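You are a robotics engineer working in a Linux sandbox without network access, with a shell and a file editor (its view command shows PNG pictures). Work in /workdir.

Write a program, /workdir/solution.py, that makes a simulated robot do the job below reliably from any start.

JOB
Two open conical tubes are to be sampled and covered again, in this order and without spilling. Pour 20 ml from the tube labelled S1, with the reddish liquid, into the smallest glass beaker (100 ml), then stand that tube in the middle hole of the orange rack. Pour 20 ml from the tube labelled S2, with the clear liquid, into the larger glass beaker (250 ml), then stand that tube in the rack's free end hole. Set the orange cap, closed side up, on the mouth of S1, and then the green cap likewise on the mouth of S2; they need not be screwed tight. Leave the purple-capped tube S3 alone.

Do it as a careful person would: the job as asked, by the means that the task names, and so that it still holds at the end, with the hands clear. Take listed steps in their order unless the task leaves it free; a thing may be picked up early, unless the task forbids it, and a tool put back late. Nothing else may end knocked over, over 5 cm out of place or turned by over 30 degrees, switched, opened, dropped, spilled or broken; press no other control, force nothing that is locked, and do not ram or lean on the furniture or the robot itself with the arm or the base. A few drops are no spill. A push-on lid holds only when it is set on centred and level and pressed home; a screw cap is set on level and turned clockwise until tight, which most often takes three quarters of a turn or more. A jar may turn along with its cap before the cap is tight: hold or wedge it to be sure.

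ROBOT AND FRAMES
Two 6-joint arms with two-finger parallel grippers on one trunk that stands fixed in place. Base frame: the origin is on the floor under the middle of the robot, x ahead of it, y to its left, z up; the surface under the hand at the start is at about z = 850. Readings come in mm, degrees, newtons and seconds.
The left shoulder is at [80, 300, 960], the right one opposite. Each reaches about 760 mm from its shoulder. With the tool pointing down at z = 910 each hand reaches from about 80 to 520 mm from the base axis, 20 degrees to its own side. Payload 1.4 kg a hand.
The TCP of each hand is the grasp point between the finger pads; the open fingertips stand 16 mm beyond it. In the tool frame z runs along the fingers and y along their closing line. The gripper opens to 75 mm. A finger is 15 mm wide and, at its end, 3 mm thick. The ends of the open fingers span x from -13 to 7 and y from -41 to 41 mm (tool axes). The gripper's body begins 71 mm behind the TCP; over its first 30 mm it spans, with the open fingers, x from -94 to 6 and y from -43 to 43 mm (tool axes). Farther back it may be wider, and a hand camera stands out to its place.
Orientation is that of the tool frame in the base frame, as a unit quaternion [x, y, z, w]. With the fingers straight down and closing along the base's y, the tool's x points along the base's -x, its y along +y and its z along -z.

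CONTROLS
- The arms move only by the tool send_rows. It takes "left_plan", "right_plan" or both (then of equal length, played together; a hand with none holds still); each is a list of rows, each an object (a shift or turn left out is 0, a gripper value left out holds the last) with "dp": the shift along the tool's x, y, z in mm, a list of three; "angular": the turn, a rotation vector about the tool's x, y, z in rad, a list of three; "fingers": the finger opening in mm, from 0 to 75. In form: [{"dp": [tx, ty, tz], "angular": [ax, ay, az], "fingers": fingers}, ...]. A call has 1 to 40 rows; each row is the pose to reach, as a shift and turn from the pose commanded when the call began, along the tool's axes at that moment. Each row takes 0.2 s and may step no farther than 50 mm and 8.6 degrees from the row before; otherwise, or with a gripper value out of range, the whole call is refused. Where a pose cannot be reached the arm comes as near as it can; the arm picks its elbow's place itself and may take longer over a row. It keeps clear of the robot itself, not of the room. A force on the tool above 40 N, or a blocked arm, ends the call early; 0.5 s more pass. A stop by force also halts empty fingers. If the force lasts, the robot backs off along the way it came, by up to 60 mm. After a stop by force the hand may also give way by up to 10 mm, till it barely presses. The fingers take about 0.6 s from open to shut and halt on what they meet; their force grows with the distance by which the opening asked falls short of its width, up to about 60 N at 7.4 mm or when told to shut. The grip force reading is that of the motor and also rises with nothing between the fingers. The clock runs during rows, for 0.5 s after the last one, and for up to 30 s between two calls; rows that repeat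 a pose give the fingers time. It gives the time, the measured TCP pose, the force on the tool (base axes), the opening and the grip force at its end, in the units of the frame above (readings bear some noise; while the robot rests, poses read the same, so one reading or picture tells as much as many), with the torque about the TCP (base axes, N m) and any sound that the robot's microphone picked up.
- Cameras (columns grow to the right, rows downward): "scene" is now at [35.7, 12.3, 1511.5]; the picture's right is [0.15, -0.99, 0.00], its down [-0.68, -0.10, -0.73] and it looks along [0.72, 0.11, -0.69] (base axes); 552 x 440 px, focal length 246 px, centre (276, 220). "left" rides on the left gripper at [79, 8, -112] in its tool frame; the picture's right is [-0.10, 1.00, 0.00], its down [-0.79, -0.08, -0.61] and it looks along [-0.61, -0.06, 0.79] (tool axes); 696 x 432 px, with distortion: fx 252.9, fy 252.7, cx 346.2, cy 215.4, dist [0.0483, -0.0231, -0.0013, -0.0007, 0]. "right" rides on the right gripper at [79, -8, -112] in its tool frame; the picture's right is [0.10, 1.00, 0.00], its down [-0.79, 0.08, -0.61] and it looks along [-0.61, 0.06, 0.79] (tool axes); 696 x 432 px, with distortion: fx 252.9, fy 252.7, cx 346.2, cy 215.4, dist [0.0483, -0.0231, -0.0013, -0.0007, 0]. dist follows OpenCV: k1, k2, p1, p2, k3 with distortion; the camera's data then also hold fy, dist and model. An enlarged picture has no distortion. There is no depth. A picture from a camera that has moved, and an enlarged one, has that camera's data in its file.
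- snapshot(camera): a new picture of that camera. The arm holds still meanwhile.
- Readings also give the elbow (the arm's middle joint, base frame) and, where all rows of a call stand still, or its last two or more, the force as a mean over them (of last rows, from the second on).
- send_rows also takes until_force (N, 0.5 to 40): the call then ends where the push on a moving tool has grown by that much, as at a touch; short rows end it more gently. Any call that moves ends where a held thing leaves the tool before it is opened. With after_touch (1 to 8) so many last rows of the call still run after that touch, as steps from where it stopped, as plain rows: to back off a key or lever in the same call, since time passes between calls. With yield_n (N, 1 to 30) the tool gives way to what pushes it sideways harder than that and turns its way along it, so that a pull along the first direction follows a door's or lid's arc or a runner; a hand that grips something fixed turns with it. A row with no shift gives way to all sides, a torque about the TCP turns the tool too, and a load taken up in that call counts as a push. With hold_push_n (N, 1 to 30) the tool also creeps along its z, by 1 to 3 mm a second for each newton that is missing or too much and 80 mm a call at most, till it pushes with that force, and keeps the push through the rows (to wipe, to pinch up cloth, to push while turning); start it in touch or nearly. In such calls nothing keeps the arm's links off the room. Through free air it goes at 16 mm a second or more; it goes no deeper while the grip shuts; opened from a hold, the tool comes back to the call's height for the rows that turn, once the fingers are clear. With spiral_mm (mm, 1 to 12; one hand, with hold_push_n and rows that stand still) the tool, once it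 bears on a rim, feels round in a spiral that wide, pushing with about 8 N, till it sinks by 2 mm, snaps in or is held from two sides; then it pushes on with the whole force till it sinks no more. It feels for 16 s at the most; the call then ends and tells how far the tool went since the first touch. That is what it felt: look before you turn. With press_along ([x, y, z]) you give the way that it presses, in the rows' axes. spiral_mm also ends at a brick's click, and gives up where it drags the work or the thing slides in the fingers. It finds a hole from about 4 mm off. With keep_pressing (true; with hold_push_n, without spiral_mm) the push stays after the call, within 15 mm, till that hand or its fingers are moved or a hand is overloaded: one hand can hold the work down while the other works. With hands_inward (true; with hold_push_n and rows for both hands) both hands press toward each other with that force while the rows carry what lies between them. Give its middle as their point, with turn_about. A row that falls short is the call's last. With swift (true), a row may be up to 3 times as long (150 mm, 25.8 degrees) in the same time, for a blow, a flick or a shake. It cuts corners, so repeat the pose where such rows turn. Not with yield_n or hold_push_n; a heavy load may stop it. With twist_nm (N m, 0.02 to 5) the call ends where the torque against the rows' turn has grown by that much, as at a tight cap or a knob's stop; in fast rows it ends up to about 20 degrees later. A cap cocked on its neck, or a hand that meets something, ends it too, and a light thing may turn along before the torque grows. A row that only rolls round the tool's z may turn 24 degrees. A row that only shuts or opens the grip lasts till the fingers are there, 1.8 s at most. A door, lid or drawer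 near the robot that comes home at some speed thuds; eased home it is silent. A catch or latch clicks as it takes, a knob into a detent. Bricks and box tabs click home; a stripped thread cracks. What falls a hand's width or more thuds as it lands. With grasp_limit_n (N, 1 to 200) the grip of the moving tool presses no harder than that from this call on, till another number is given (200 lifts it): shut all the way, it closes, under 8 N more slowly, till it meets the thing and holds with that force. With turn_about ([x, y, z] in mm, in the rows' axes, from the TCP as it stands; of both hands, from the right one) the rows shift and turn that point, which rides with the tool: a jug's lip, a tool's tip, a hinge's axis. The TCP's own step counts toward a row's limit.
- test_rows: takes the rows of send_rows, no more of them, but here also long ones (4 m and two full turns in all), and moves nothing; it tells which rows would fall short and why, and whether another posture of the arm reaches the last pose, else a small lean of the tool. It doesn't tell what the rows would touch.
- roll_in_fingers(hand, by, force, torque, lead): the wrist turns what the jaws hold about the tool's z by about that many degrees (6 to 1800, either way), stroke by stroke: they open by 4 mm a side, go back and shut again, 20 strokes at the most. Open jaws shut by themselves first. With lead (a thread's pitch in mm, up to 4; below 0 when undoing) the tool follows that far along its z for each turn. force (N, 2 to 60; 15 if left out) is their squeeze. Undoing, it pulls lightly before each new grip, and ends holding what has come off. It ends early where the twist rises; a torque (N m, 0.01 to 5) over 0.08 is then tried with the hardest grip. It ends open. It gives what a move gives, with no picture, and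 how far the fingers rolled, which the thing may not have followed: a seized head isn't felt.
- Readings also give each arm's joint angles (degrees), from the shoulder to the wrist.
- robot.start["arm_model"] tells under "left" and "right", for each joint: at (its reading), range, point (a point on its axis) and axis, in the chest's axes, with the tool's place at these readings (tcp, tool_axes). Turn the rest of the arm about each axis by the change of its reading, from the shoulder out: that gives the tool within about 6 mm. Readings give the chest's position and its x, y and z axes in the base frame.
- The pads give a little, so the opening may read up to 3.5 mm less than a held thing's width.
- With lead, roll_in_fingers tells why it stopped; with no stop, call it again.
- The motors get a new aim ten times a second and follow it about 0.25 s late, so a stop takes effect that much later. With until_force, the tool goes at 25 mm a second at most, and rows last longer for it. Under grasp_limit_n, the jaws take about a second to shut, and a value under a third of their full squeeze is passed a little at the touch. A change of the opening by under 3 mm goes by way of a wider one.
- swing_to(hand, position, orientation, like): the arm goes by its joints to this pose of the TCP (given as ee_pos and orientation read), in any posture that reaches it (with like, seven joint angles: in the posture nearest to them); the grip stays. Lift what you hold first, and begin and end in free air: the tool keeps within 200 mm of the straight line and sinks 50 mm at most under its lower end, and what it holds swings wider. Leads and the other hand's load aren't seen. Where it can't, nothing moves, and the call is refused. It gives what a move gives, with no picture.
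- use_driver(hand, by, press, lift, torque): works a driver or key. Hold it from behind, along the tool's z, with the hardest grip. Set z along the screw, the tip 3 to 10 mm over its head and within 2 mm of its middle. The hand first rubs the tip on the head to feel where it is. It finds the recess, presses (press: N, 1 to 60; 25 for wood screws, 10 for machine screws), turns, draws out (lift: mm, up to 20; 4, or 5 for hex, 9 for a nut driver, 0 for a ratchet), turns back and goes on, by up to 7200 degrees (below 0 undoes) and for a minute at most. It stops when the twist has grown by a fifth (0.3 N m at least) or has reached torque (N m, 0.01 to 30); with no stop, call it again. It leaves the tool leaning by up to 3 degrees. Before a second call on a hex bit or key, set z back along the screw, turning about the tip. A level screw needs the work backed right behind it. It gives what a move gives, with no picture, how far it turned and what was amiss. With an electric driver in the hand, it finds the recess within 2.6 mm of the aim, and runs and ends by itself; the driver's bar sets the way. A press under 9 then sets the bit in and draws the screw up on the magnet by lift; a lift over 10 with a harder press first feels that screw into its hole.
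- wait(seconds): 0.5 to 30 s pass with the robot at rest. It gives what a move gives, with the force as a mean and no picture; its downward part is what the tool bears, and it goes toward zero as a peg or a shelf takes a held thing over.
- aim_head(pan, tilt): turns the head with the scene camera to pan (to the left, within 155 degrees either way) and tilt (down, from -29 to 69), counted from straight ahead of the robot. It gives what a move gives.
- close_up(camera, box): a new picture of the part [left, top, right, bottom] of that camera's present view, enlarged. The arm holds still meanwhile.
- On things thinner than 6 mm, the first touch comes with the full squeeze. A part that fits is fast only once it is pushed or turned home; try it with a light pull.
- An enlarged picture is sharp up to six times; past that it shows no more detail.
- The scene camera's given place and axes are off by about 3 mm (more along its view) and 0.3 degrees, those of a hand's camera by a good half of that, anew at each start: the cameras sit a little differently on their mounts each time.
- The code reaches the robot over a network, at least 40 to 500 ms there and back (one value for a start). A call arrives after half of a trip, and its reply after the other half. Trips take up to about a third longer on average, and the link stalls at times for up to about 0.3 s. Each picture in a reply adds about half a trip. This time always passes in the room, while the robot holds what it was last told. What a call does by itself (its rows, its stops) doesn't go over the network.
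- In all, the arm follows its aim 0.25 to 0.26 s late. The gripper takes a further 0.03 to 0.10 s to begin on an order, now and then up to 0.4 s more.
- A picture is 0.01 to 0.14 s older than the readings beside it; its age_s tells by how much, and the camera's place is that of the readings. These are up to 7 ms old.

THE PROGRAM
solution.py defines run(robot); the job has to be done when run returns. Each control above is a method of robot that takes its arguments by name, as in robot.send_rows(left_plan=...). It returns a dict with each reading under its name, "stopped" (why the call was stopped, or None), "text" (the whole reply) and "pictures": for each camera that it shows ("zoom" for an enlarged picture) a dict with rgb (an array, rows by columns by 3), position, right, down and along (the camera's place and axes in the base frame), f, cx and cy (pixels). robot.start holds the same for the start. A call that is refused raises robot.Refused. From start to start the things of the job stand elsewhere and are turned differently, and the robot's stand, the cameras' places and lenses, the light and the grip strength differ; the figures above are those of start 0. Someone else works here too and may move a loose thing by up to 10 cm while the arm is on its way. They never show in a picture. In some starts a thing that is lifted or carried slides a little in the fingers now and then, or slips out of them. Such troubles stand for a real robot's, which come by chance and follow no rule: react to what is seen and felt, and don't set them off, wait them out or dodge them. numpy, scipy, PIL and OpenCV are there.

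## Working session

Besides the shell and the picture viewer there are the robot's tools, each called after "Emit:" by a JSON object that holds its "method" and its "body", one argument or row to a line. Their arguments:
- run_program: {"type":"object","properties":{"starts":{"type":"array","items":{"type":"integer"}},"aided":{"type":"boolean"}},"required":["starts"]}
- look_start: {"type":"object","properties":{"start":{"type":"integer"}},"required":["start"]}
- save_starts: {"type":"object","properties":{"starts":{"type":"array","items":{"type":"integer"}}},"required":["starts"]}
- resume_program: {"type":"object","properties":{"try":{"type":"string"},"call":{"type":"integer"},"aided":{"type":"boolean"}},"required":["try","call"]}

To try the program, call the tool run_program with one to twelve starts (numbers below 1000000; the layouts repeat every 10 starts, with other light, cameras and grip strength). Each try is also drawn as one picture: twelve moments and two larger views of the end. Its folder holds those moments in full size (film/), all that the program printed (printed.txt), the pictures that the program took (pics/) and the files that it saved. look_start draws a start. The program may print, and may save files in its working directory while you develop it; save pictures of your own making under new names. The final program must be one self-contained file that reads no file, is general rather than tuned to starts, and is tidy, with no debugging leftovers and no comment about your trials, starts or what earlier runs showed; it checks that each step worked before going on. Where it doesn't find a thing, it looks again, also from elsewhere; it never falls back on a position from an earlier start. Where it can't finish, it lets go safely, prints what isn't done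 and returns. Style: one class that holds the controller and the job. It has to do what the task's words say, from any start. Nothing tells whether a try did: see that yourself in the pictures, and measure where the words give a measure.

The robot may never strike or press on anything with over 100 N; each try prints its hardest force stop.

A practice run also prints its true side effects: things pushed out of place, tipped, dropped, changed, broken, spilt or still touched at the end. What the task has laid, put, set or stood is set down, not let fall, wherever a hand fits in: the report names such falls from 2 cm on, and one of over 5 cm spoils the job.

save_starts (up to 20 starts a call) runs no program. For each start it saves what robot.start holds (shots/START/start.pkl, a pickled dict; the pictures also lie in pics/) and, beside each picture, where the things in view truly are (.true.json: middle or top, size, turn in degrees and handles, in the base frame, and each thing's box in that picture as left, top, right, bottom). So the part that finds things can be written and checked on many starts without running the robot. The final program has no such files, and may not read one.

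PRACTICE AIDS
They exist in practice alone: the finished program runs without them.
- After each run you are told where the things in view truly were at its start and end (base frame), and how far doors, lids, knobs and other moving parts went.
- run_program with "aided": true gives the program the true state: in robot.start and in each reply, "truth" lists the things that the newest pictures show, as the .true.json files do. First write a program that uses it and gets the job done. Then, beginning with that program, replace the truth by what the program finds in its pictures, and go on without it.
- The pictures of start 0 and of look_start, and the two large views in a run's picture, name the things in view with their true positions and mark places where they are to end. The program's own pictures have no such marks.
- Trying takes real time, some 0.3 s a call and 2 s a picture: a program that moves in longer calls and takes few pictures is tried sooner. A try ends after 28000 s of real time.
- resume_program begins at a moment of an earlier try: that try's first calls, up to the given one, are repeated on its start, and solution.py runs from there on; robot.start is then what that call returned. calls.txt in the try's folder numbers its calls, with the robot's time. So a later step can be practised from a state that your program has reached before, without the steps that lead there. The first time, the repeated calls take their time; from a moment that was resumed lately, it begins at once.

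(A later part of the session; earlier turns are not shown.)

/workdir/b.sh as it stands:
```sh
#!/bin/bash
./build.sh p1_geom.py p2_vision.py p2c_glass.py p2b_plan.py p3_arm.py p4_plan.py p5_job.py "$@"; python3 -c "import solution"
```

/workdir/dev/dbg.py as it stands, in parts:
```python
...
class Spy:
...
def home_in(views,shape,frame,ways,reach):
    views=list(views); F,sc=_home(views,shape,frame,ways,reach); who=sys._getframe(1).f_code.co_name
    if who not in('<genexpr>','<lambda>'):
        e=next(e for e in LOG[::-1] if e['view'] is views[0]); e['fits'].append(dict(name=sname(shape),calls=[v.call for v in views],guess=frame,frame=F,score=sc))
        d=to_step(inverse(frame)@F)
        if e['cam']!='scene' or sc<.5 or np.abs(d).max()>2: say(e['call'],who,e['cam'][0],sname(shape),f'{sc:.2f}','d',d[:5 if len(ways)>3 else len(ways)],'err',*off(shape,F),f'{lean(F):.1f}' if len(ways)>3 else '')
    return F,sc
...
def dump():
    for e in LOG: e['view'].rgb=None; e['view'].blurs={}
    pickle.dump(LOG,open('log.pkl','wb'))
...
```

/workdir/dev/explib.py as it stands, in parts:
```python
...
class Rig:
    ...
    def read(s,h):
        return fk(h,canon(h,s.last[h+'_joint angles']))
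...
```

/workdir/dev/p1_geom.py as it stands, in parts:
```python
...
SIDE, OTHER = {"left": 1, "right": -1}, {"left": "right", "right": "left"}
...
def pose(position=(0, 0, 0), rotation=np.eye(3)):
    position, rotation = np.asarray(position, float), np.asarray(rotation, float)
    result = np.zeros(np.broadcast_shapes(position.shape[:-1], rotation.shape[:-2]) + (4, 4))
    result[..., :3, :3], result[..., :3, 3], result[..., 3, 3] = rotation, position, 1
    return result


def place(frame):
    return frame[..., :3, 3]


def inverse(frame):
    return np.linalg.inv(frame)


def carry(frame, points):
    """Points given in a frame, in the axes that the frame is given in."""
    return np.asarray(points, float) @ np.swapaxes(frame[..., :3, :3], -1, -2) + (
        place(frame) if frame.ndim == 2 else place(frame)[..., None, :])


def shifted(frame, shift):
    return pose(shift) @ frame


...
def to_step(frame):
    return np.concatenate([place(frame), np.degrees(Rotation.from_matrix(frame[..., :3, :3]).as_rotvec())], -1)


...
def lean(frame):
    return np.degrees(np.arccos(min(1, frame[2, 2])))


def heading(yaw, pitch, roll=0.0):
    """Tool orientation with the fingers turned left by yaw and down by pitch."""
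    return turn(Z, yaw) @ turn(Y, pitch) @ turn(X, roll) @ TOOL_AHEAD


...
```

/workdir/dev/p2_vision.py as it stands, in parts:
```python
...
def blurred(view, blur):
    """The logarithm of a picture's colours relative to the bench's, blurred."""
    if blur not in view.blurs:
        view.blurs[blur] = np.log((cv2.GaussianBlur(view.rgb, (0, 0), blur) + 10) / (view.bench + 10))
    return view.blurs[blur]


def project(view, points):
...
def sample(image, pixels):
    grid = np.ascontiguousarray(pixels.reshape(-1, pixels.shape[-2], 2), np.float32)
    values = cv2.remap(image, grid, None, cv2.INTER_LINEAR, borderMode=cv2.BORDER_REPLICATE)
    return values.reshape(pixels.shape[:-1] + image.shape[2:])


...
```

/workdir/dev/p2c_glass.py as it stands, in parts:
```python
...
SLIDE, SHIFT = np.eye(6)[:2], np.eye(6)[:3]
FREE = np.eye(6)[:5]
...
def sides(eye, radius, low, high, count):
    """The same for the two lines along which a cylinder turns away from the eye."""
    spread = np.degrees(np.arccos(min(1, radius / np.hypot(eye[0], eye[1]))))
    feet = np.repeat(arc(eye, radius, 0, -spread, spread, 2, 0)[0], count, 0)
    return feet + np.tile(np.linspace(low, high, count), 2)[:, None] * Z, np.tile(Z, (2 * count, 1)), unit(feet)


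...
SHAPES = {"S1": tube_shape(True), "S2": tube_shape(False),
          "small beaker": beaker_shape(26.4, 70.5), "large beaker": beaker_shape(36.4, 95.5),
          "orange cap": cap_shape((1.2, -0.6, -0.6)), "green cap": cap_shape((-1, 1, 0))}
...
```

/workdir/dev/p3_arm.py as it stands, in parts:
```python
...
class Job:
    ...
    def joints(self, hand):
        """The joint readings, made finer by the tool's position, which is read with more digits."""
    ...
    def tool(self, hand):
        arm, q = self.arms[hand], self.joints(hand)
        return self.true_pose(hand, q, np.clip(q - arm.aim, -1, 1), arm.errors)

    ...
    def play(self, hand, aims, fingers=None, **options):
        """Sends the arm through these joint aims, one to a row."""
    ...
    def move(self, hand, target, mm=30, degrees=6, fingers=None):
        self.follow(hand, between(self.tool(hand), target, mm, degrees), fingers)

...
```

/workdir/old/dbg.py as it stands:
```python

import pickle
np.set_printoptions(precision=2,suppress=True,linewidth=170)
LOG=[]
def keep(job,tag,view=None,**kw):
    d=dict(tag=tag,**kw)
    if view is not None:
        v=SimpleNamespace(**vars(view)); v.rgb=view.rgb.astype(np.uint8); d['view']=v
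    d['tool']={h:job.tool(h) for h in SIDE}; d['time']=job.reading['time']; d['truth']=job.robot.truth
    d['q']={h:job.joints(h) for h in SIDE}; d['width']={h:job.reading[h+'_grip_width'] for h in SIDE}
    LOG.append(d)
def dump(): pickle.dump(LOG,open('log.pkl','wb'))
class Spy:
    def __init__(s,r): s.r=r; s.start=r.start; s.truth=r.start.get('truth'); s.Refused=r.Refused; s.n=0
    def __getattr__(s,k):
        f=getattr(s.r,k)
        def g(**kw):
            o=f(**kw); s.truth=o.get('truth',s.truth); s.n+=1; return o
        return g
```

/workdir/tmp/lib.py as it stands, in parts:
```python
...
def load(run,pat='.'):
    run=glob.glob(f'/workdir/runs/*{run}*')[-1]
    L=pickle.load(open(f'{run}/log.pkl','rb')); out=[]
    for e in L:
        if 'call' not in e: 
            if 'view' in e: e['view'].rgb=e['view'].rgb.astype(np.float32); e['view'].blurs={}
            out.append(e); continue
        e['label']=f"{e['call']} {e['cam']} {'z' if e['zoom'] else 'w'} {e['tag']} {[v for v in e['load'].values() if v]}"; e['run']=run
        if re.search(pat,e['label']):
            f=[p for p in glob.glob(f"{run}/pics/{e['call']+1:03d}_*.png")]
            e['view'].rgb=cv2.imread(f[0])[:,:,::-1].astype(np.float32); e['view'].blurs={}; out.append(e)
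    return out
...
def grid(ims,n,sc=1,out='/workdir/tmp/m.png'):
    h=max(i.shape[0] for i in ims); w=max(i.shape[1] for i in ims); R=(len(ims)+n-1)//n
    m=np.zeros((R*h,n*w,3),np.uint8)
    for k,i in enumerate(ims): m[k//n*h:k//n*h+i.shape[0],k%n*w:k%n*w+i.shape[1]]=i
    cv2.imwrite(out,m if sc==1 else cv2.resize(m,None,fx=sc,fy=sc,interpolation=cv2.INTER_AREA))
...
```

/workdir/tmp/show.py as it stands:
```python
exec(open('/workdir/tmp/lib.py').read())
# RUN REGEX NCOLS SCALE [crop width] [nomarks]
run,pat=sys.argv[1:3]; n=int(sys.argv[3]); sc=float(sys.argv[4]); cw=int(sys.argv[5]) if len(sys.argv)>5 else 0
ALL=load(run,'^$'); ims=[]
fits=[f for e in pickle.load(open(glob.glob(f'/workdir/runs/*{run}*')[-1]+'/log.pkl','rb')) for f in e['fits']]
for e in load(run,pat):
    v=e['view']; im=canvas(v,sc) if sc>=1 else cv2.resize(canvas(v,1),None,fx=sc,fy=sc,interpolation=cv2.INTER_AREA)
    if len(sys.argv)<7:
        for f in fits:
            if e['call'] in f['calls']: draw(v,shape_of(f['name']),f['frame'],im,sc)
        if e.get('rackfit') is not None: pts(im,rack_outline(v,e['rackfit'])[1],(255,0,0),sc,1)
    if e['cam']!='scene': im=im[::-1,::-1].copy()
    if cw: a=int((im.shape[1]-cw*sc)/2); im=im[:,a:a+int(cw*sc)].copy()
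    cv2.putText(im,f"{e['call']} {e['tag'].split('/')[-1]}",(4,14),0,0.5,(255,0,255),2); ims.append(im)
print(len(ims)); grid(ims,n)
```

```bash
cd /workdir; grep -v rack_views runs/012_start7/printed.txt | head -120 | cut -c1-150
```

```text
10 7 find_rack (172, 0.83) [-5.2  0.9 -0.  -0.  -0.   0.6]
35 calib left 6 [  1.   -0.5  -0.    1.1   0.4   2.4  -3.  -10.5  -3.    0.9   0.8   0.1  -0.2  -0.   -0. ]
61 calib right 6 [  0.6  -0.5  -0.1  -2.3   2.3  -5.1 -12.8   4.5  -1.1  -1.5  -0.9   0.5  -0.3   0.2   0.1]
83 67 spot r S1 0.41 d [1.6 0.9] err [-0.7 -0.8  0.5] 0 
86 70 spot r S1 0.51 d [-1.  -0.1] err [-1.7 -0.8  0.5] 0 
89 72 spot r S1 0.60 d [-1.8  0.1] err [-3.5 -0.8  0.5] 0 
106 take right S1 True 28.0 33.6
109 85 check_hold r S1 0.59 d [ 1.1  0.4  0.3  0.1 -1.3] err [-6.4 -2.2  0.2] 27 26.6
114 pour plan 15 (array([ 585.6, -110.2,  958.5]), np.float64(19.856855125628485), -56)
125 97 spot r small beaker 0.60 d [-0.3  0.5] err [-3.7 -1.7 -0.8] 0 
138 tipped 82 82.2 [-3.8 -0.3  1.7] 83
147 105 check_hold r S1 0.54 d [ 4.6  0.4 -2.3 -0.5  1.6] err [-1.7 -1.2 -4.7] 27 28.5
152 111 spot s small beaker 0.32 d [ 0.3 -0.5] err [-3.4 -2.2 -0.8] 0 
152 118 spot s small beaker 0.33 d [-0.1  0.1] err [-3.4 -2.2 -0.8] 0 
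158 121 spot l small beaker 0.58 d [0.2 0.3] err [-7.1  3.1 -0.8] 0 
162 pour plan 17 (array([ 581.9, -104.9,  948.5]), np.float64(20.495258593991984), 48)
171 125 spot r small beaker 0.23 d [ 3.2 -7.6] err [-3.9 -4.5 -0.8] 0 
179 130 spot s small beaker 0.32 d [ 3.8 -5.3] err [-3.4 -2.2 -0.8] 0 
179 137 spot s small beaker 0.32 d [-0.1  0.1] err [-3.4 -2.2 -0.8] 0 
185 140 spot l small beaker 0.58 d [0.1 0.4] err [-7.1  2.2 -0.8] 0 
188 pour plan 17 (array([ 581.9, -105.8,  948.5]), np.float64(20.414844662639062), 48)
197 144 spot r small beaker 0.25 d [ 3.4 -6.7] err [-3.7 -4.4 -0.8] 0 
207 tipped 85 84.7 [ 0.6 -2.6 -2.8] 83
217 152 check_hold r S1 0.46 d [ 1.8 -0.9 -0.7 -2.8  3.9] err [ 1.5  1.1 -7.5] 28 32.2
222 158 spot s small beaker 0.33 d [ 3.7 -4.5] err [-3.4 -2.3 -0.8] 0 
222 165 spot s small beaker 0.32 d [-0.1  0.1] err [-3.4 -2.2 -0.8] 0 
243 176 line_up l S1 0.64 d [-5.4  0.8  2.5  3.9 -4.8] err [-2.6 -2.9 -0.8] 6 6.4
243    lined [-3.7 -0.  15.8]
252 187 line_up l S1 0.61 d [ 0.1  0.2  0.2 -0.  -0.1] err [-1.7 -2.3 -0.3] 1 0.3
252    lined [ 0.  -2.1  1.9]
262 198 line_up l S1 0.63 d [0.1 0.1 0.  0.1 0.2] err [-1.7 -2.3  0. ] 1 0.4
262    lined [ 1.1 -0.7  4.2]
272 209 line_up l S1 0.63 d [-0.9  0.1  0.2  0.1  0.4] err [-2.3 -2.8 -0.8] 1 0.4
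272    lined [-0.6  1.7  4.4]
276 lower 6 -2.2 [-1.7 -0.6] [-0.7, -0.7, 1.2]
280 lower 51.0 0.3 [ 0.8 -0.2] [-0.6, 0.1, 2.4]
292 220 spot s small beaker 0.32 d [ 3.7 -4.5] err [-3.4 -2.3 -0.8] 0 
292 227 spot s small beaker 0.32 d [-0.1  0.1] err [-3.4 -2.2 -0.8] 0 
309 236 spot l S2 0.44 d [-1.   3.1] err [-2.9 -1.2  0.5] 0 
313 240 spot l S2 0.51 d [ 1.7 -2.8] err [-1.2 -4.   0.5] 0 
320 246 spot l S2 0.49 d [-9.   2.5] err [-10.2  -1.5   0.5] 0 
337 take left S2 True 27.6 33.6
340 259 check_hold l S2 0.54 d [ 0.8  0.9 -2.2  1.1  3.2] err [-9.1 -4.6 -0.3] 28 31.7
350 268 spot s small beaker 0.33 d [ 3.7 -4.5] err [-3.4 -2.3 -0.8] 0 
350 275 spot s small beaker 0.32 d [-0.1  0.1] err [-3.4 -2.2 -0.8] 0 
350 pour plan 15 (array([647.4,  87.1, 983.5]), np.float64(-19.927183757488788), -72)
362 278 spot l large beaker 0.41 d [-3.4  7.4] err [-7.   3.5 -0.2] 0 
374 tipped 80 79.6 [-6.6  0.3  0.6] 77
383 286 check_hold l S2 0.53 d [ 3.7 -0.9 -1.  -0.9 -2.9] err [-9.5 -3.6 -0.4] 26 28.4
393 295 spot s small beaker 0.33 d [ 3.8 -4.5] err [-3.4 -2.3 -0.8] 0 
393 296 spot s large beaker 0.71 d [ 3.2 -7.2] err [-3.8 -3.7 -0.2] 0 
393 302 spot s small beaker 0.33 d [-0.1  0.1] err [-3.4 -2.2 -0.8] 0 
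393 pour plan 15 (array([647.2,  87.3, 983.5]), np.float64(-19.9134502823333), -64)
406 305 spot l large beaker 0.42 d [-2.3  6. ] err [-6.1  2.3 -0.2] 0 
416 tipped 82.6 82.2 [-7.2  0.7  1. ] 79
425 313 check_hold l S2 0.48 d [ 6.  -0.1  1.9 -0.3 -4.9] err [-10.9  -2.9   2.8] 19 23.0
435 322 spot s small beaker 0.32 d [ 3.8 -4.5] err [-3.4 -2.3 -0.8] 0 
435 323 spot s large beaker 0.69 d [ 2.4 -6.4] err [-3.7 -4.1 -0.2] 0 
435 329 spot s small beaker 0.33 d [-0.1  0. ] err [-3.4 -2.2 -0.8] 0 
455 340 line_up l S2 0.73 d [ 6.  -0.2 -2.5  0.2 -5. ] err [-2.8 -2.3  1. ] 3 4.3
455    lined [ 4.7 -2.2 10.3]
465 351 line_up l S2 0.69 d [-0.4 -0.1 -0.  -0.1  0.4] err [-3.4 -2.2  0.4] 2 1.2
465    lined [-2.7  1.4  1.6]
474 362 line_up l S2 0.68 d [ 0.3 -0.1  0.1 -0.1 -0.2] err [-3.3 -1.8  0.7] 1 0.8
474    lined [-2.2  1.4  1.9]
484 373 line_up l S2 0.71 d [ 0.3 -0.1  0.1 -0.1 -0.2] err [-3.2 -1.9  1.2] 2 1.0
484    lined [-2.3  1.6  0.4]
488 lower 6 1.1 [0.6 0.6] [-0.1, 0.8, 1.3]
491 lower 51.0 1.6 [ 0.2 -0.1] [0.2, 0.3, 2.2]
503 382 find_rack (134, 0.66) [ 1.2  1.  -0.   0.  -0.  -0.7]
503 383 spot s small beaker 0.32 d [ 3.7 -4.5] err [-3.4 -2.3 -0.8] 0 
503 390 spot s small beaker 0.33 d [-0.1  0.1] err [-3.4 -2.2 -0.8] 0 
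519 399 spot l orange cap 0.43 d [-4.8  2. ] err [-5.8 -1.7 -0.2] 0 
526 405 spot l orange cap 0.41 d [-0.1  0.7] err [-5.8 -1.  -0.2] 0 
534 413 spot l orange cap 0.35 d [0.  0.7] err [-5.8 -0.3 -0.2] 0 
542 417 spot s small beaker 0.33 d [ 3.7 -4.5] err [-3.4 -2.3 -0.8] 0 
542 419 spot s orange cap 0.84 d [ 4.9 -2.7] err [-0.9 -3.7 -0.2] 0 
542 424 spot s small beaker 0.33 d [-0.1  0.1] err [-3.4 -2.2 -0.8] 0 
552 427 spot l orange cap 0.41 d [-4.9  2.7] err [-5.8 -1.  -0.2] 0 
554 429 spot l orange cap 0.39 d [0.3 1.3] err [-5.5  0.3 -0.2] 0 
562 437 spot l orange cap 0.35 d [-0.2 -0.1] err [-5.7  0.2 -0.2] 0 
581 take left orange cap True 34.1 14.1
584 450 check_hold l orange cap 0.70 d [ 4.2 -0.3  1.4 -0.   0.3] err [-9.6 -4.6 -1.4] 3 2.1
584 452 spot s small beaker 0.33 d [ 3.7 -4.5] err [-3.4 -2.3 -0.8] 0 
584 458 spot s small beaker 0.33 d [-0.1  0.1] err [-3.4 -2.2 -0.8] 0 
605 469 line_up l orange cap 0.50 d [-0.4  0.   0.1  0.6  0.4] err [-2.8 -2.   1. ] 0 1.5
605 469 line_up l top 0.90 d [-0.5 -0.2] err [-1.5 -1.9  0.3] 0 
605    lined [-0.3  2.  17.4]
615 480 line_up l orange cap 0.55 d [ 0.2 -0.  -0.  -0.3 -0.1] err [-2.3 -1.7  0.7] 1 0.6
615 480 line_up l top 0.86 d [0.2 0.2] err [-1.3 -1.7  0.3] 0 
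615    lined [2.  0.  4.1]
624 491 line_up l orange cap 0.53 d [-0.2 -0.   0.1  0.3 -0. ] err [-3.3 -1.5  0.6] 1 0.8
624 491 line_up l top 0.87 d [ 0. -0.] err [-1.3 -1.8  0.3] 0 
624    lined [-0.9 -0.7  7. ]
633 502 line_up l orange cap 0.50 d [ 0.2 -0.1 -0.1 -0.4 -0.1] err [-2.9 -1.1  1. ] 1 0.2
633 502 line_up l top 0.85 d [0. 0.] err [-1.3 -1.7  0.3] 0 
633    lined [-0.6  1.6  2.4]
637 lower 2 3.8 [ 1.  -1.4] [-0.9, 1.2, 2.8]
648 511 spot s small beaker 0.33 d [ 3.8 -4.5] err [-3.4 -2.3 -0.8] 0 
648 517 spot s small beaker 0.33 d [-0.1  0.1] err [-3.4 -2.2 -0.8] 0 
658 522 spot l green cap 0.40 d [-7.8  1.7] err [-8.7 -2.5 -0.2] 0 
665 528 spot l green cap 0.38 d [-0.1  0.5] err [-8.8 -2.  -0.2] 0 
669 532 spot l green cap 0.39 d [-0.1 -1.4] err [-8.9 -3.4 -0.2] 0 
687 take left green cap True 33.9 14.7
690 545 check_hold l green cap 0.60 d [ 2.1 -0.3 -2.1  0.2 -0.3] err [-9.  -3.8 -1.7] 2 2.7
690 547 spot s small beaker 0.33 d [ 3.7 -4.5] err [-3.4 -2.3 -0.8] 0 
690 552 spot s small beaker 0.33 d [-0.1  0.1] err [-3.4 -2.2 -0.8] 0 
710 563 line_up l green cap 0.47 d [-2.8 -0.2 -1.2 -1.5  3.8] err [-2.5 -1.1  1.6] 3 4.0
710 563 line_up l top 0.88 d [-0.6  0.3] err [-1.  -1.4  0.3] 0 
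710    lined [ 1.   1.3 15. ]
720 574 line_up l green cap 0.45 d [ 0.6 -0.  -0.1 -0.5 -0.4] err [-1.9 -1.2  0.5] 1 1.1
720 574 line_up l top 0.83 d [-0.6 -0.9] err [-1.6 -2.3  0.3] 0 
720    lined [-0.2 -0.   3. ]
723 lower 2 1.4 [-0.7  0.8] [-1.8, 1.0, -1.1]
725 lower 4 0.7 [-0.3 -0.1] [0.0, 0.3, 2.4]
726 lower 6 2.6 [ 1.2 -0.9] [1.7, 1.1, 3.8]
737 calls 583
```

View /workdir/runs/012_start7/film.png

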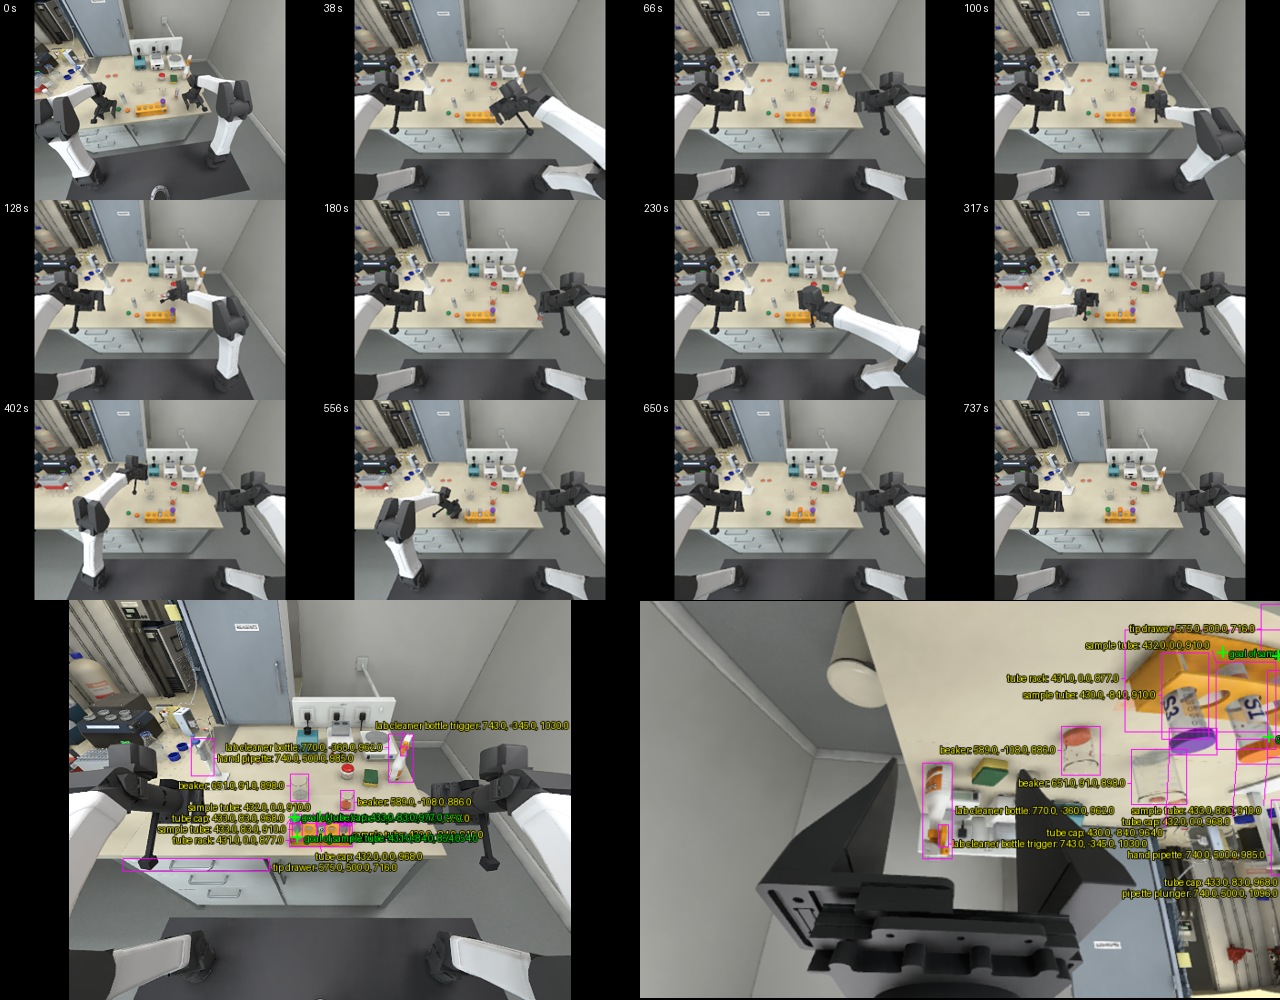

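```bash
cd /workdir; ls -la --time-style=full-iso runs/012_start7/ solution.py | cut -c30-; python3 tmp/show.py 012_start7 '^(67|72|85|152|236|246|259|313|399|413|450|97|125|278|305) ' 5 0.85 440
```

```text
4 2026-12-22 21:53:09.278901185 +0000 solution.py



4096 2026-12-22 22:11:05.022940502 +0000 .
4096 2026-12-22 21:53:38.954902270 +0000 ..
2345 1970-01-01 00:00:00.000000000 +0000 calls.txt
4096 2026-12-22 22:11:04.830940495 +0000 film
7961 1970-01-01 00:00:00.000000000 +0000 film.png
2374 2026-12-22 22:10:32.086939299 +0000 log.pkl
0480 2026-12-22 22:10:16.308366700 +0000 pics
9277 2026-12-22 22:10:32.066939298 +0000 printed.txt
8144 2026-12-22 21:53:38.969929976 +0000 solution.pyTraceback (most recent call last):
  File "/workdir/tmp/show.py", line 6, in <module>
    for e in load(run,pat):
             ~~~~^^^^^^^^^
  File "<string>", line 14, in load
IndexError: list index out of range
```

View /workdir/tmp/m.png

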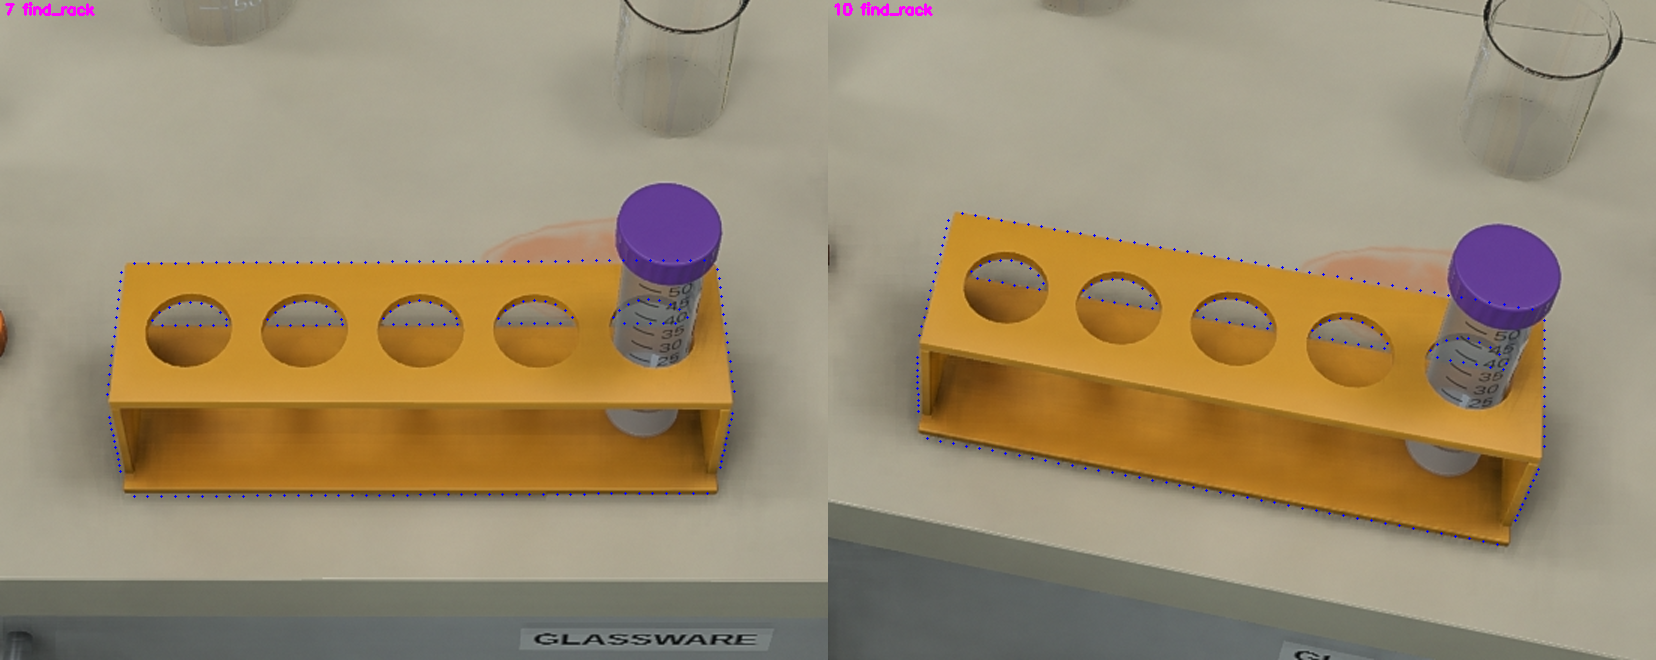

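```bash
cd /workdir; ls runs/012_start7/pics | grep png | sed 's/_.*//' | tr '\n' ' ' | cut -c1-900; echo; sed -n '60,75p' runs/012_start7/calls.txt | tr '\n' ';'; python3 -c "
import pickle
L=pickle.load(open('runs/012_start7/log.pkl','rb')); print(len(L),[e['call'] for e in L][:120])"; ls runs/012_start7/pics | grep -c png
```

```text
000 000 000 007 008 010 013 015 018 020 023 025 028 030 033 035 038 040 043 044 045 046 047 048 049 050 051 052 053 054 056 057 058 059 060 061 062 063 064 065 066 067 069 070 074 079 082 085 100 101 104 106 107 108 109 110 111 115 121 125 126 128 131 132 133 134 135 136 137 138 139 140 142 143 149 152 153 154 155 157 158 159 160 161 162 164 165 170 175 179 180 182 184 185 186 187 188 189 190 191 192 193 205 206 207 208 216 217 218 219 228 229 230 231 240 241 242 243 251 252 253 254 255 256 257 258 259 260 264 270 274 281 294 295 297 299 301 303 304 305 306 307 308 309 310 311 315 319 323 324 326 328 330 332 333 334 335 336 337 338 339 340 344 348 352 353 355 357 359 361 362 363 364 365 366 367 368 369 380 381 382 383 391 392 393 394 403 404 405 406 414 415 416 417 425 426 427 428 429 430 431 432 433 442 448 457 460 461 462 463 464 465 466 467 468 471 473 482 494 495 496 498 499 500 501 

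60 71.9 s close_up;61 74.9 s send_rows;62 77.2 s send_rows;63 77.4 s close_up;64 79.8 s send_rows;65 82.0 s send_rows;66 83.1 s send_rows;67 83.3 s close_up;68 85.5 s send_rows;69 86.5 s send_rows;70 86.7 s close_up;71 88.9 s send_rows;72 89.1 s close_up;73 90.3 s send_rows;74 91.3 s send_rows;75 92.4 s send_rows;269 [6, 7, 9, 11, 13, 15, 17, 19, 21, 23, 25, 27, 29, 31, 33, 35, 36, 37, 38, 39, 40, 41, 42, 43, 44, 45, 46, 47, 48, 49, 50, 51, 52, 53, 54, 55, 56, 57, 58, 59, 60, 63, 67, 70, 72, 84, 85, 87, 89, 90, 91, 92, 93, 94, 97, 101, 104, 105, 107, 109, 110, 111, 112, 113, 114, 115, 116, 117, 118, 120, 121, 125, 128, 129, 130, 131, 132, 133, 134, 135, 136, 137, 139, 140, 144, 148, 151, 152, 154, 156, 157, 158, 159, 160, 161, 162, 163, 164, 165, 175, 176, 177, 178, 186, 187, 188, 189, 197, 198, 199, 200, 208, 209, 210, 211, 218, 219, 220, 221, 222]
272
```

```bash
cd /workdir; python3 - <<'E'
s=open('tmp/lib.py').read()
s=s.replace("    for e in L:\n        if 'call' not in e","    F=sorted((p for p in glob.glob(f'{run}/pics/*.png') if not p.split('/')[-1].startswith('000')),key=lambda p:int(p.split('/')[-1].split('_')[0]))\n    for k,e in enumerate(L):\n        if 'call' not in e")
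s=s.replace("""f=[p for p in glob.glob(f"{run}/pics/{e['call']+1:03d}_*.png")]""","f=F[k:]")
open('tmp/lib.py','w').write(s)
E
python3 tmp/show.py 012_start7 '^(67|72|85|152|236|246|259|313|399|413|450|97|125|278|305) ' 5 0.85 440
```

```text
15
```

View /workdir/tmp/m.png

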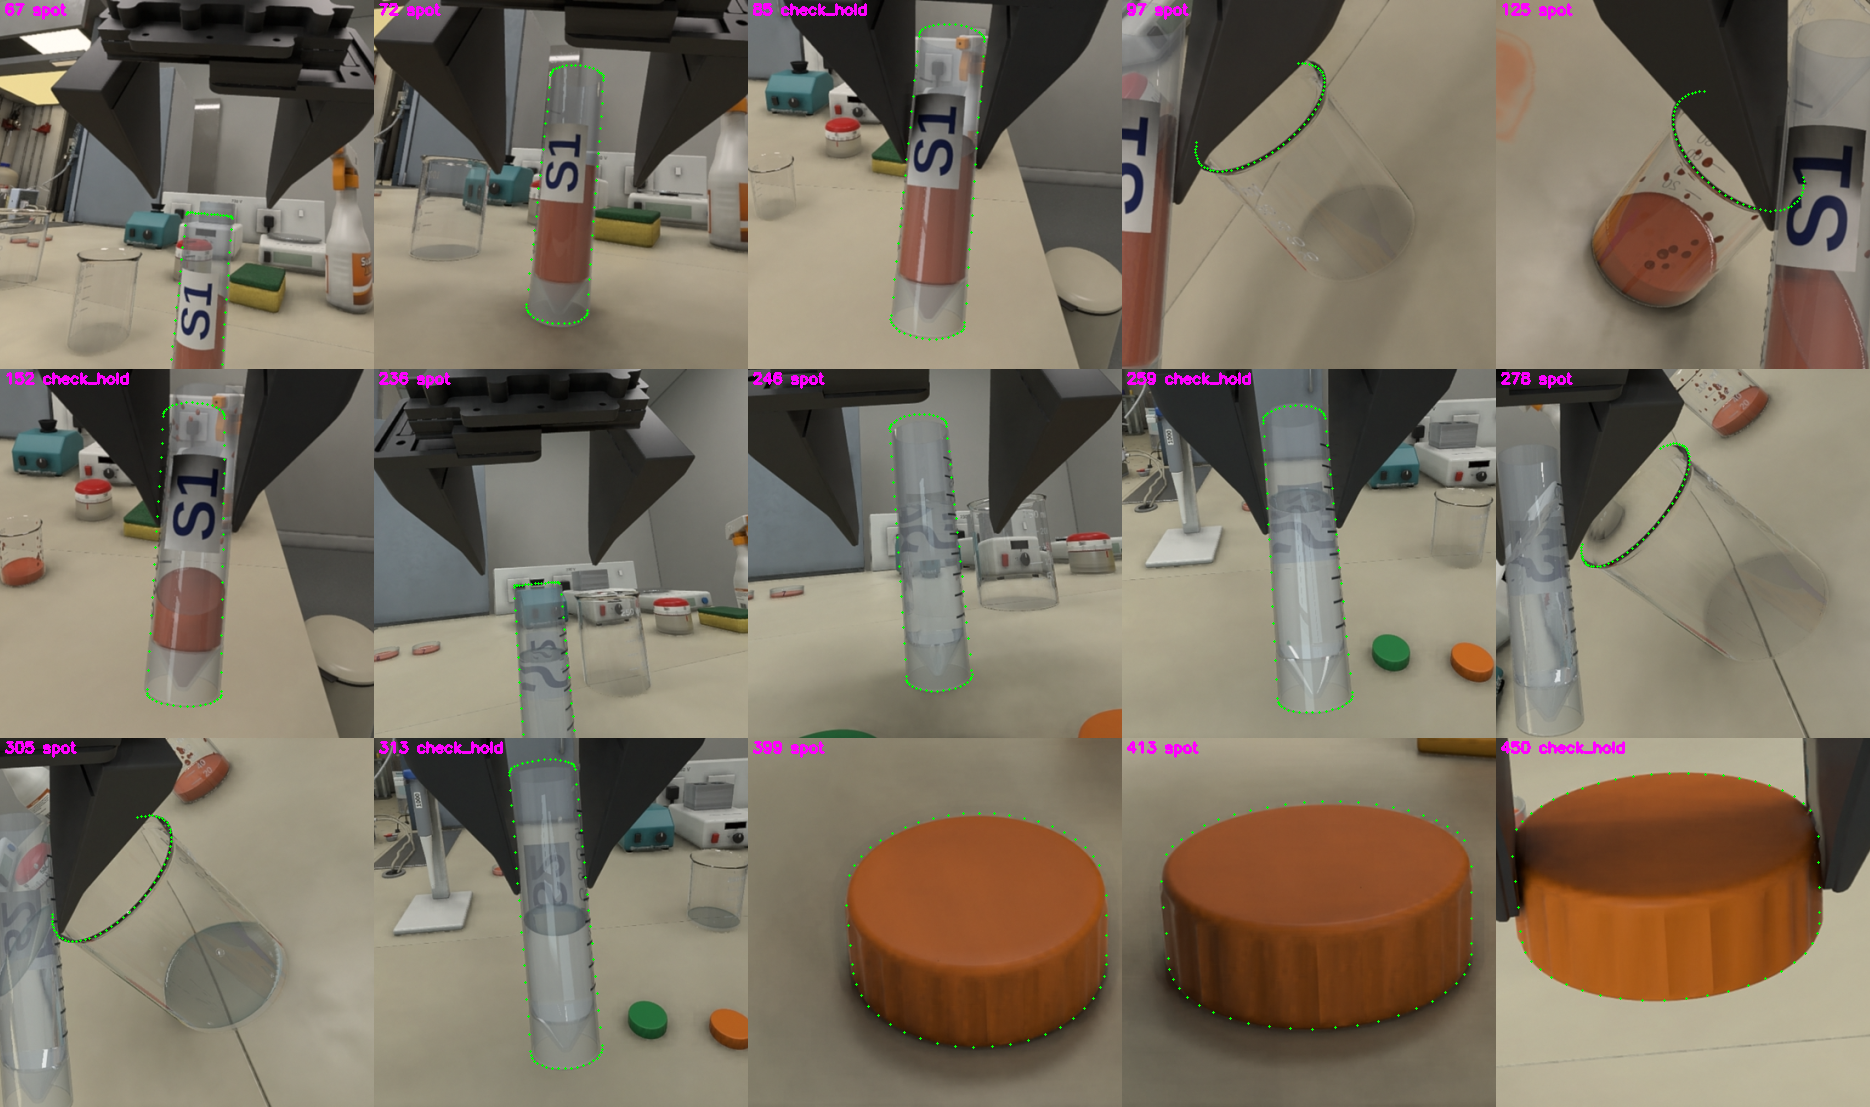

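```bash
cd /workdir; python3 tmp/show.py 012_start7 "z (level S2|above|.*check_hold.*'S2')" 7 1.3 200 x
```

```text
14
```

View /workdir/tmp/m.png

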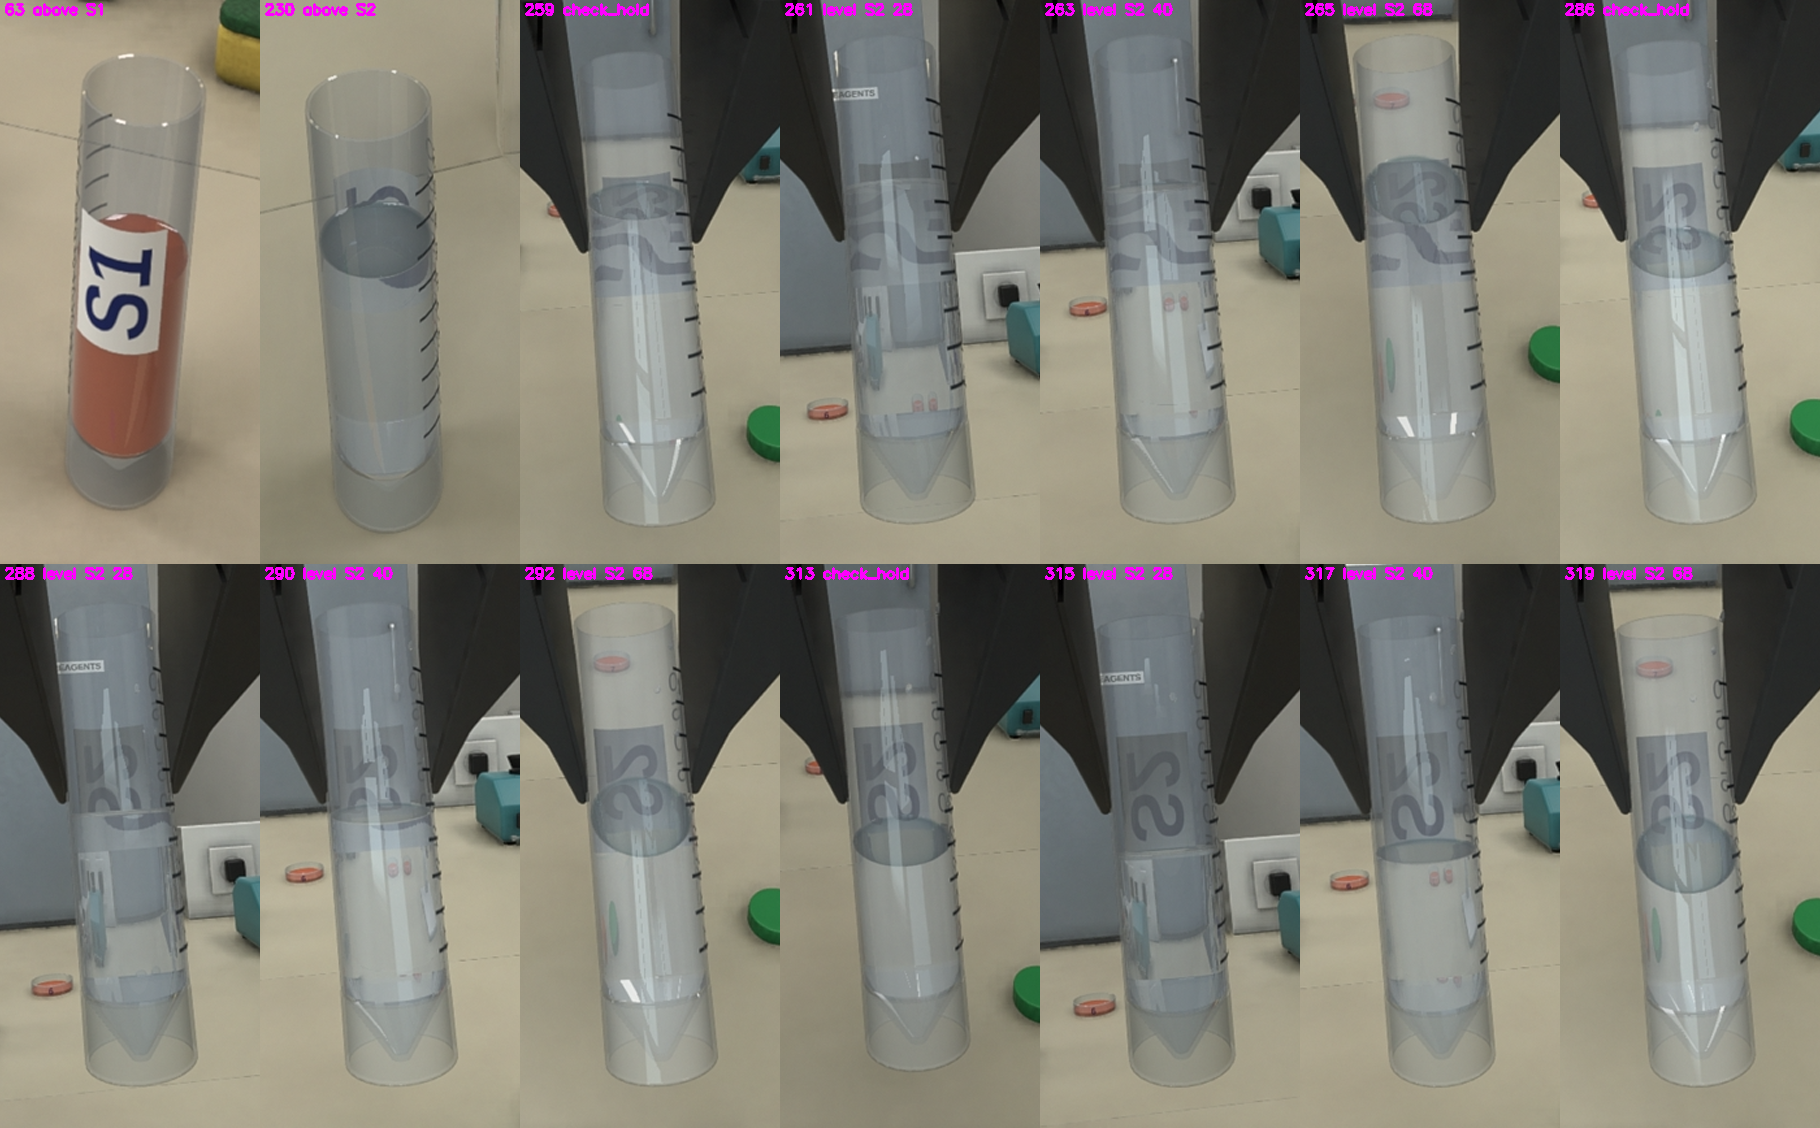

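```bash
cd /workdir; cat > tmp/r.py <<'E'
exec(open('/workdir/tmp/lib.py').read())
L=load('012_start7',r"z (level S2 68|above|level S1)")
ims=[]
for e in L:
    v=e['view']; h=e['cam']; n='S1' if 'S1' in e['tag'] else 'S2'
    G=e['loose'][n] if 'above' in e['tag'] else e['tool'][h]@e['hold'][h]
    F,sc=home_in([v],SHAPES[n],G,SHIFT if 'above' in e['tag'] else FREE,6 if 'above' in e['tag'] else 4)
    eye=carry(inverse(F),place(v.frame)); im=blurred(v,.6)
    T=min((t for t in e['truth'] if t['name']=='sample tube'),key=lambda t:np.linalg.norm(t['centre']-carry(F,[0,0,56.5])))
    print(e['label'],round(sc,2),to_step(inverse(G)@F),round(lean(F),1),T['tilt'])
    # unrolled strips around both sides and both ends
    zs=np.arange(-4,117,.2)[::-1]; rs=np.arange(11.5,16.5,.05); parts=[]
    for O in sides(eye,14,0,1,1)[2]:
        P=rs[None,:,None]*O+zs[:,None,None]*Z; a=sample(im,project(v,carry(F,P.reshape(-1,3))).reshape(len(zs),-1,2))
        a=np.clip(150+170*a[...,::-1]+350*(a[...,::-1]-a.mean(-1,keepdims=True)),0,255).astype(np.uint8); a[::12,50]=(0,255,0); parts.append(a)
    ims.append(np.hstack([parts[0][:,::-1],parts[1],np.zeros((len(zs),8,3),np.uint8)]))
grid(ims,8)
E
python3 tmp/r.py
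```

```text
63 right z above S1 [] 0.75 [-1.12 -1.12  0.31  0.    0.    0.  ] 0.0 0
87 right z level S1 40 ['S1'] 0.58 [-1.96  0.13  0.51 -0.    1.69  0.  ] 13.0 12
107 right z level S1 40 ['S1'] 0.53 [ 2.89  0.5  -1.71  0.69  2.69 -0.02] 14.6 11
154 right z level S1 40 ['S1'] 0.56 [-1.74  0.54  0.85  2.25 -1.5  -0.03] 14.6 12
230 left z above S2 [] 0.75 [-4.56  4.5  -1.5   0.    0.    0.  ] 0.0 0
265 left z level S2 68 ['S2'] 0.69 [ 1.12 -0.19  0.03 -0.31 -2.5  -0.01] 40.8 40
292 left z level S2 68 ['S2'] 0.66 [ 0.75  0.   -0.17  0.12 -1.5   0.  ] 38.8 38
319 left z level S2 68 ['S2'] 0.61 [ 4.5  -0.12 -2.05  0.19 -2.56  0.  ] 33.2 32
```

View /workdir/tmp/m.png

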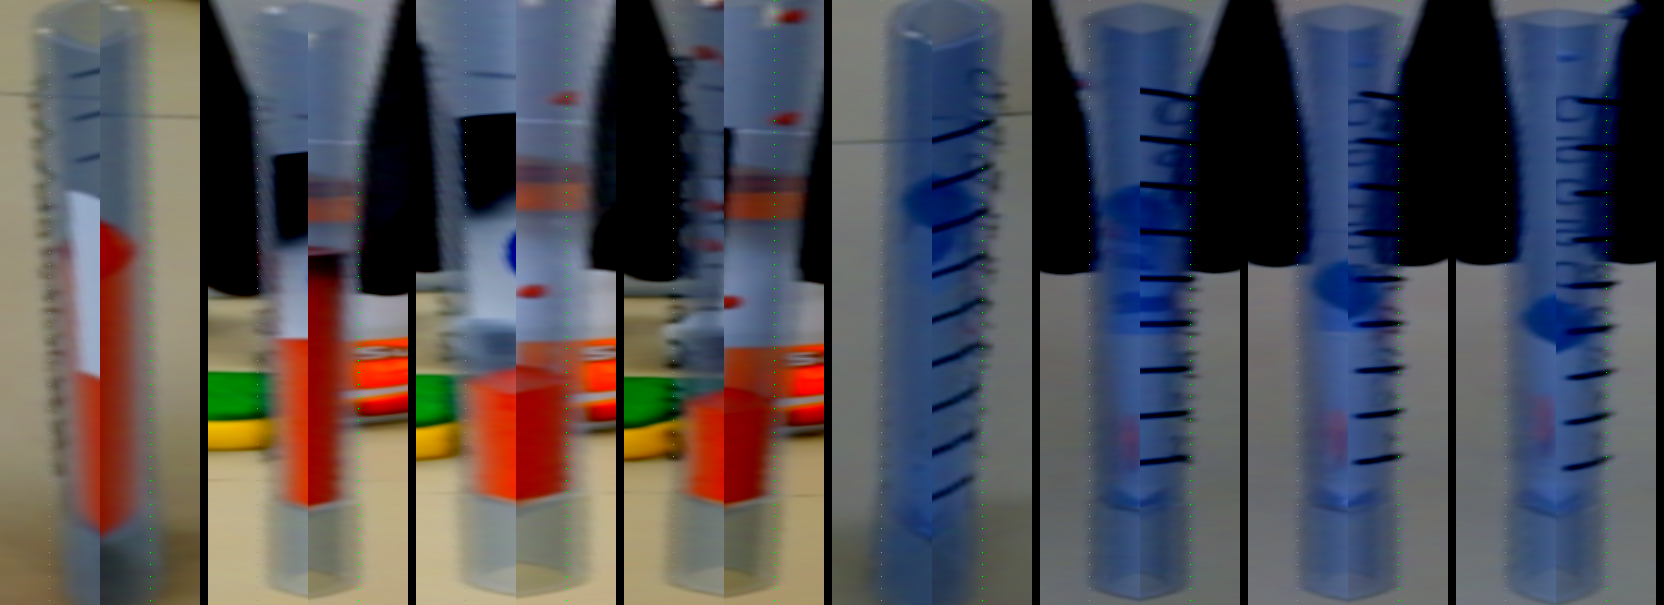

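```bash
cd /workdir; cat > dev/e8.py <<'E'
def run(robot):
    j=J[0]=Job(Spy(robot)); R=[]
    for h in SIDE: j.move(h,shifted(j.tool(h),70*Z))
    h='right'; a=j.arms[h]
    j.move(h,pose((430,-20,1060),heading(40,28))); j.move(h,pose((430,-20,1030),heading(40,28)),10)
    def rec(tag): 
        q=np.array(j.reading[h+'_joint angles'])[[0,1,3,4,5,6]]; R.append((tag,a.aim.copy(),j.joints(h),q,j.reading['time']))
    rec('0'); j.reading=robot.wait(seconds=1); rec('w'); j.reading=robot.wait(seconds=3); rec('w')
    for s,n,d in ((1,12,.15),(-1,16,.15),(1,8,.3)):
        for k in range(n): j.play(h,[a.aim+s*d]*2); rec(s)
        j.reading=robot.wait(seconds=2); rec('w')
    pickle.dump(R,open('r.pkl','wb'))
E
./b.sh dbg.py e8.py
```

```text
(no output)
```

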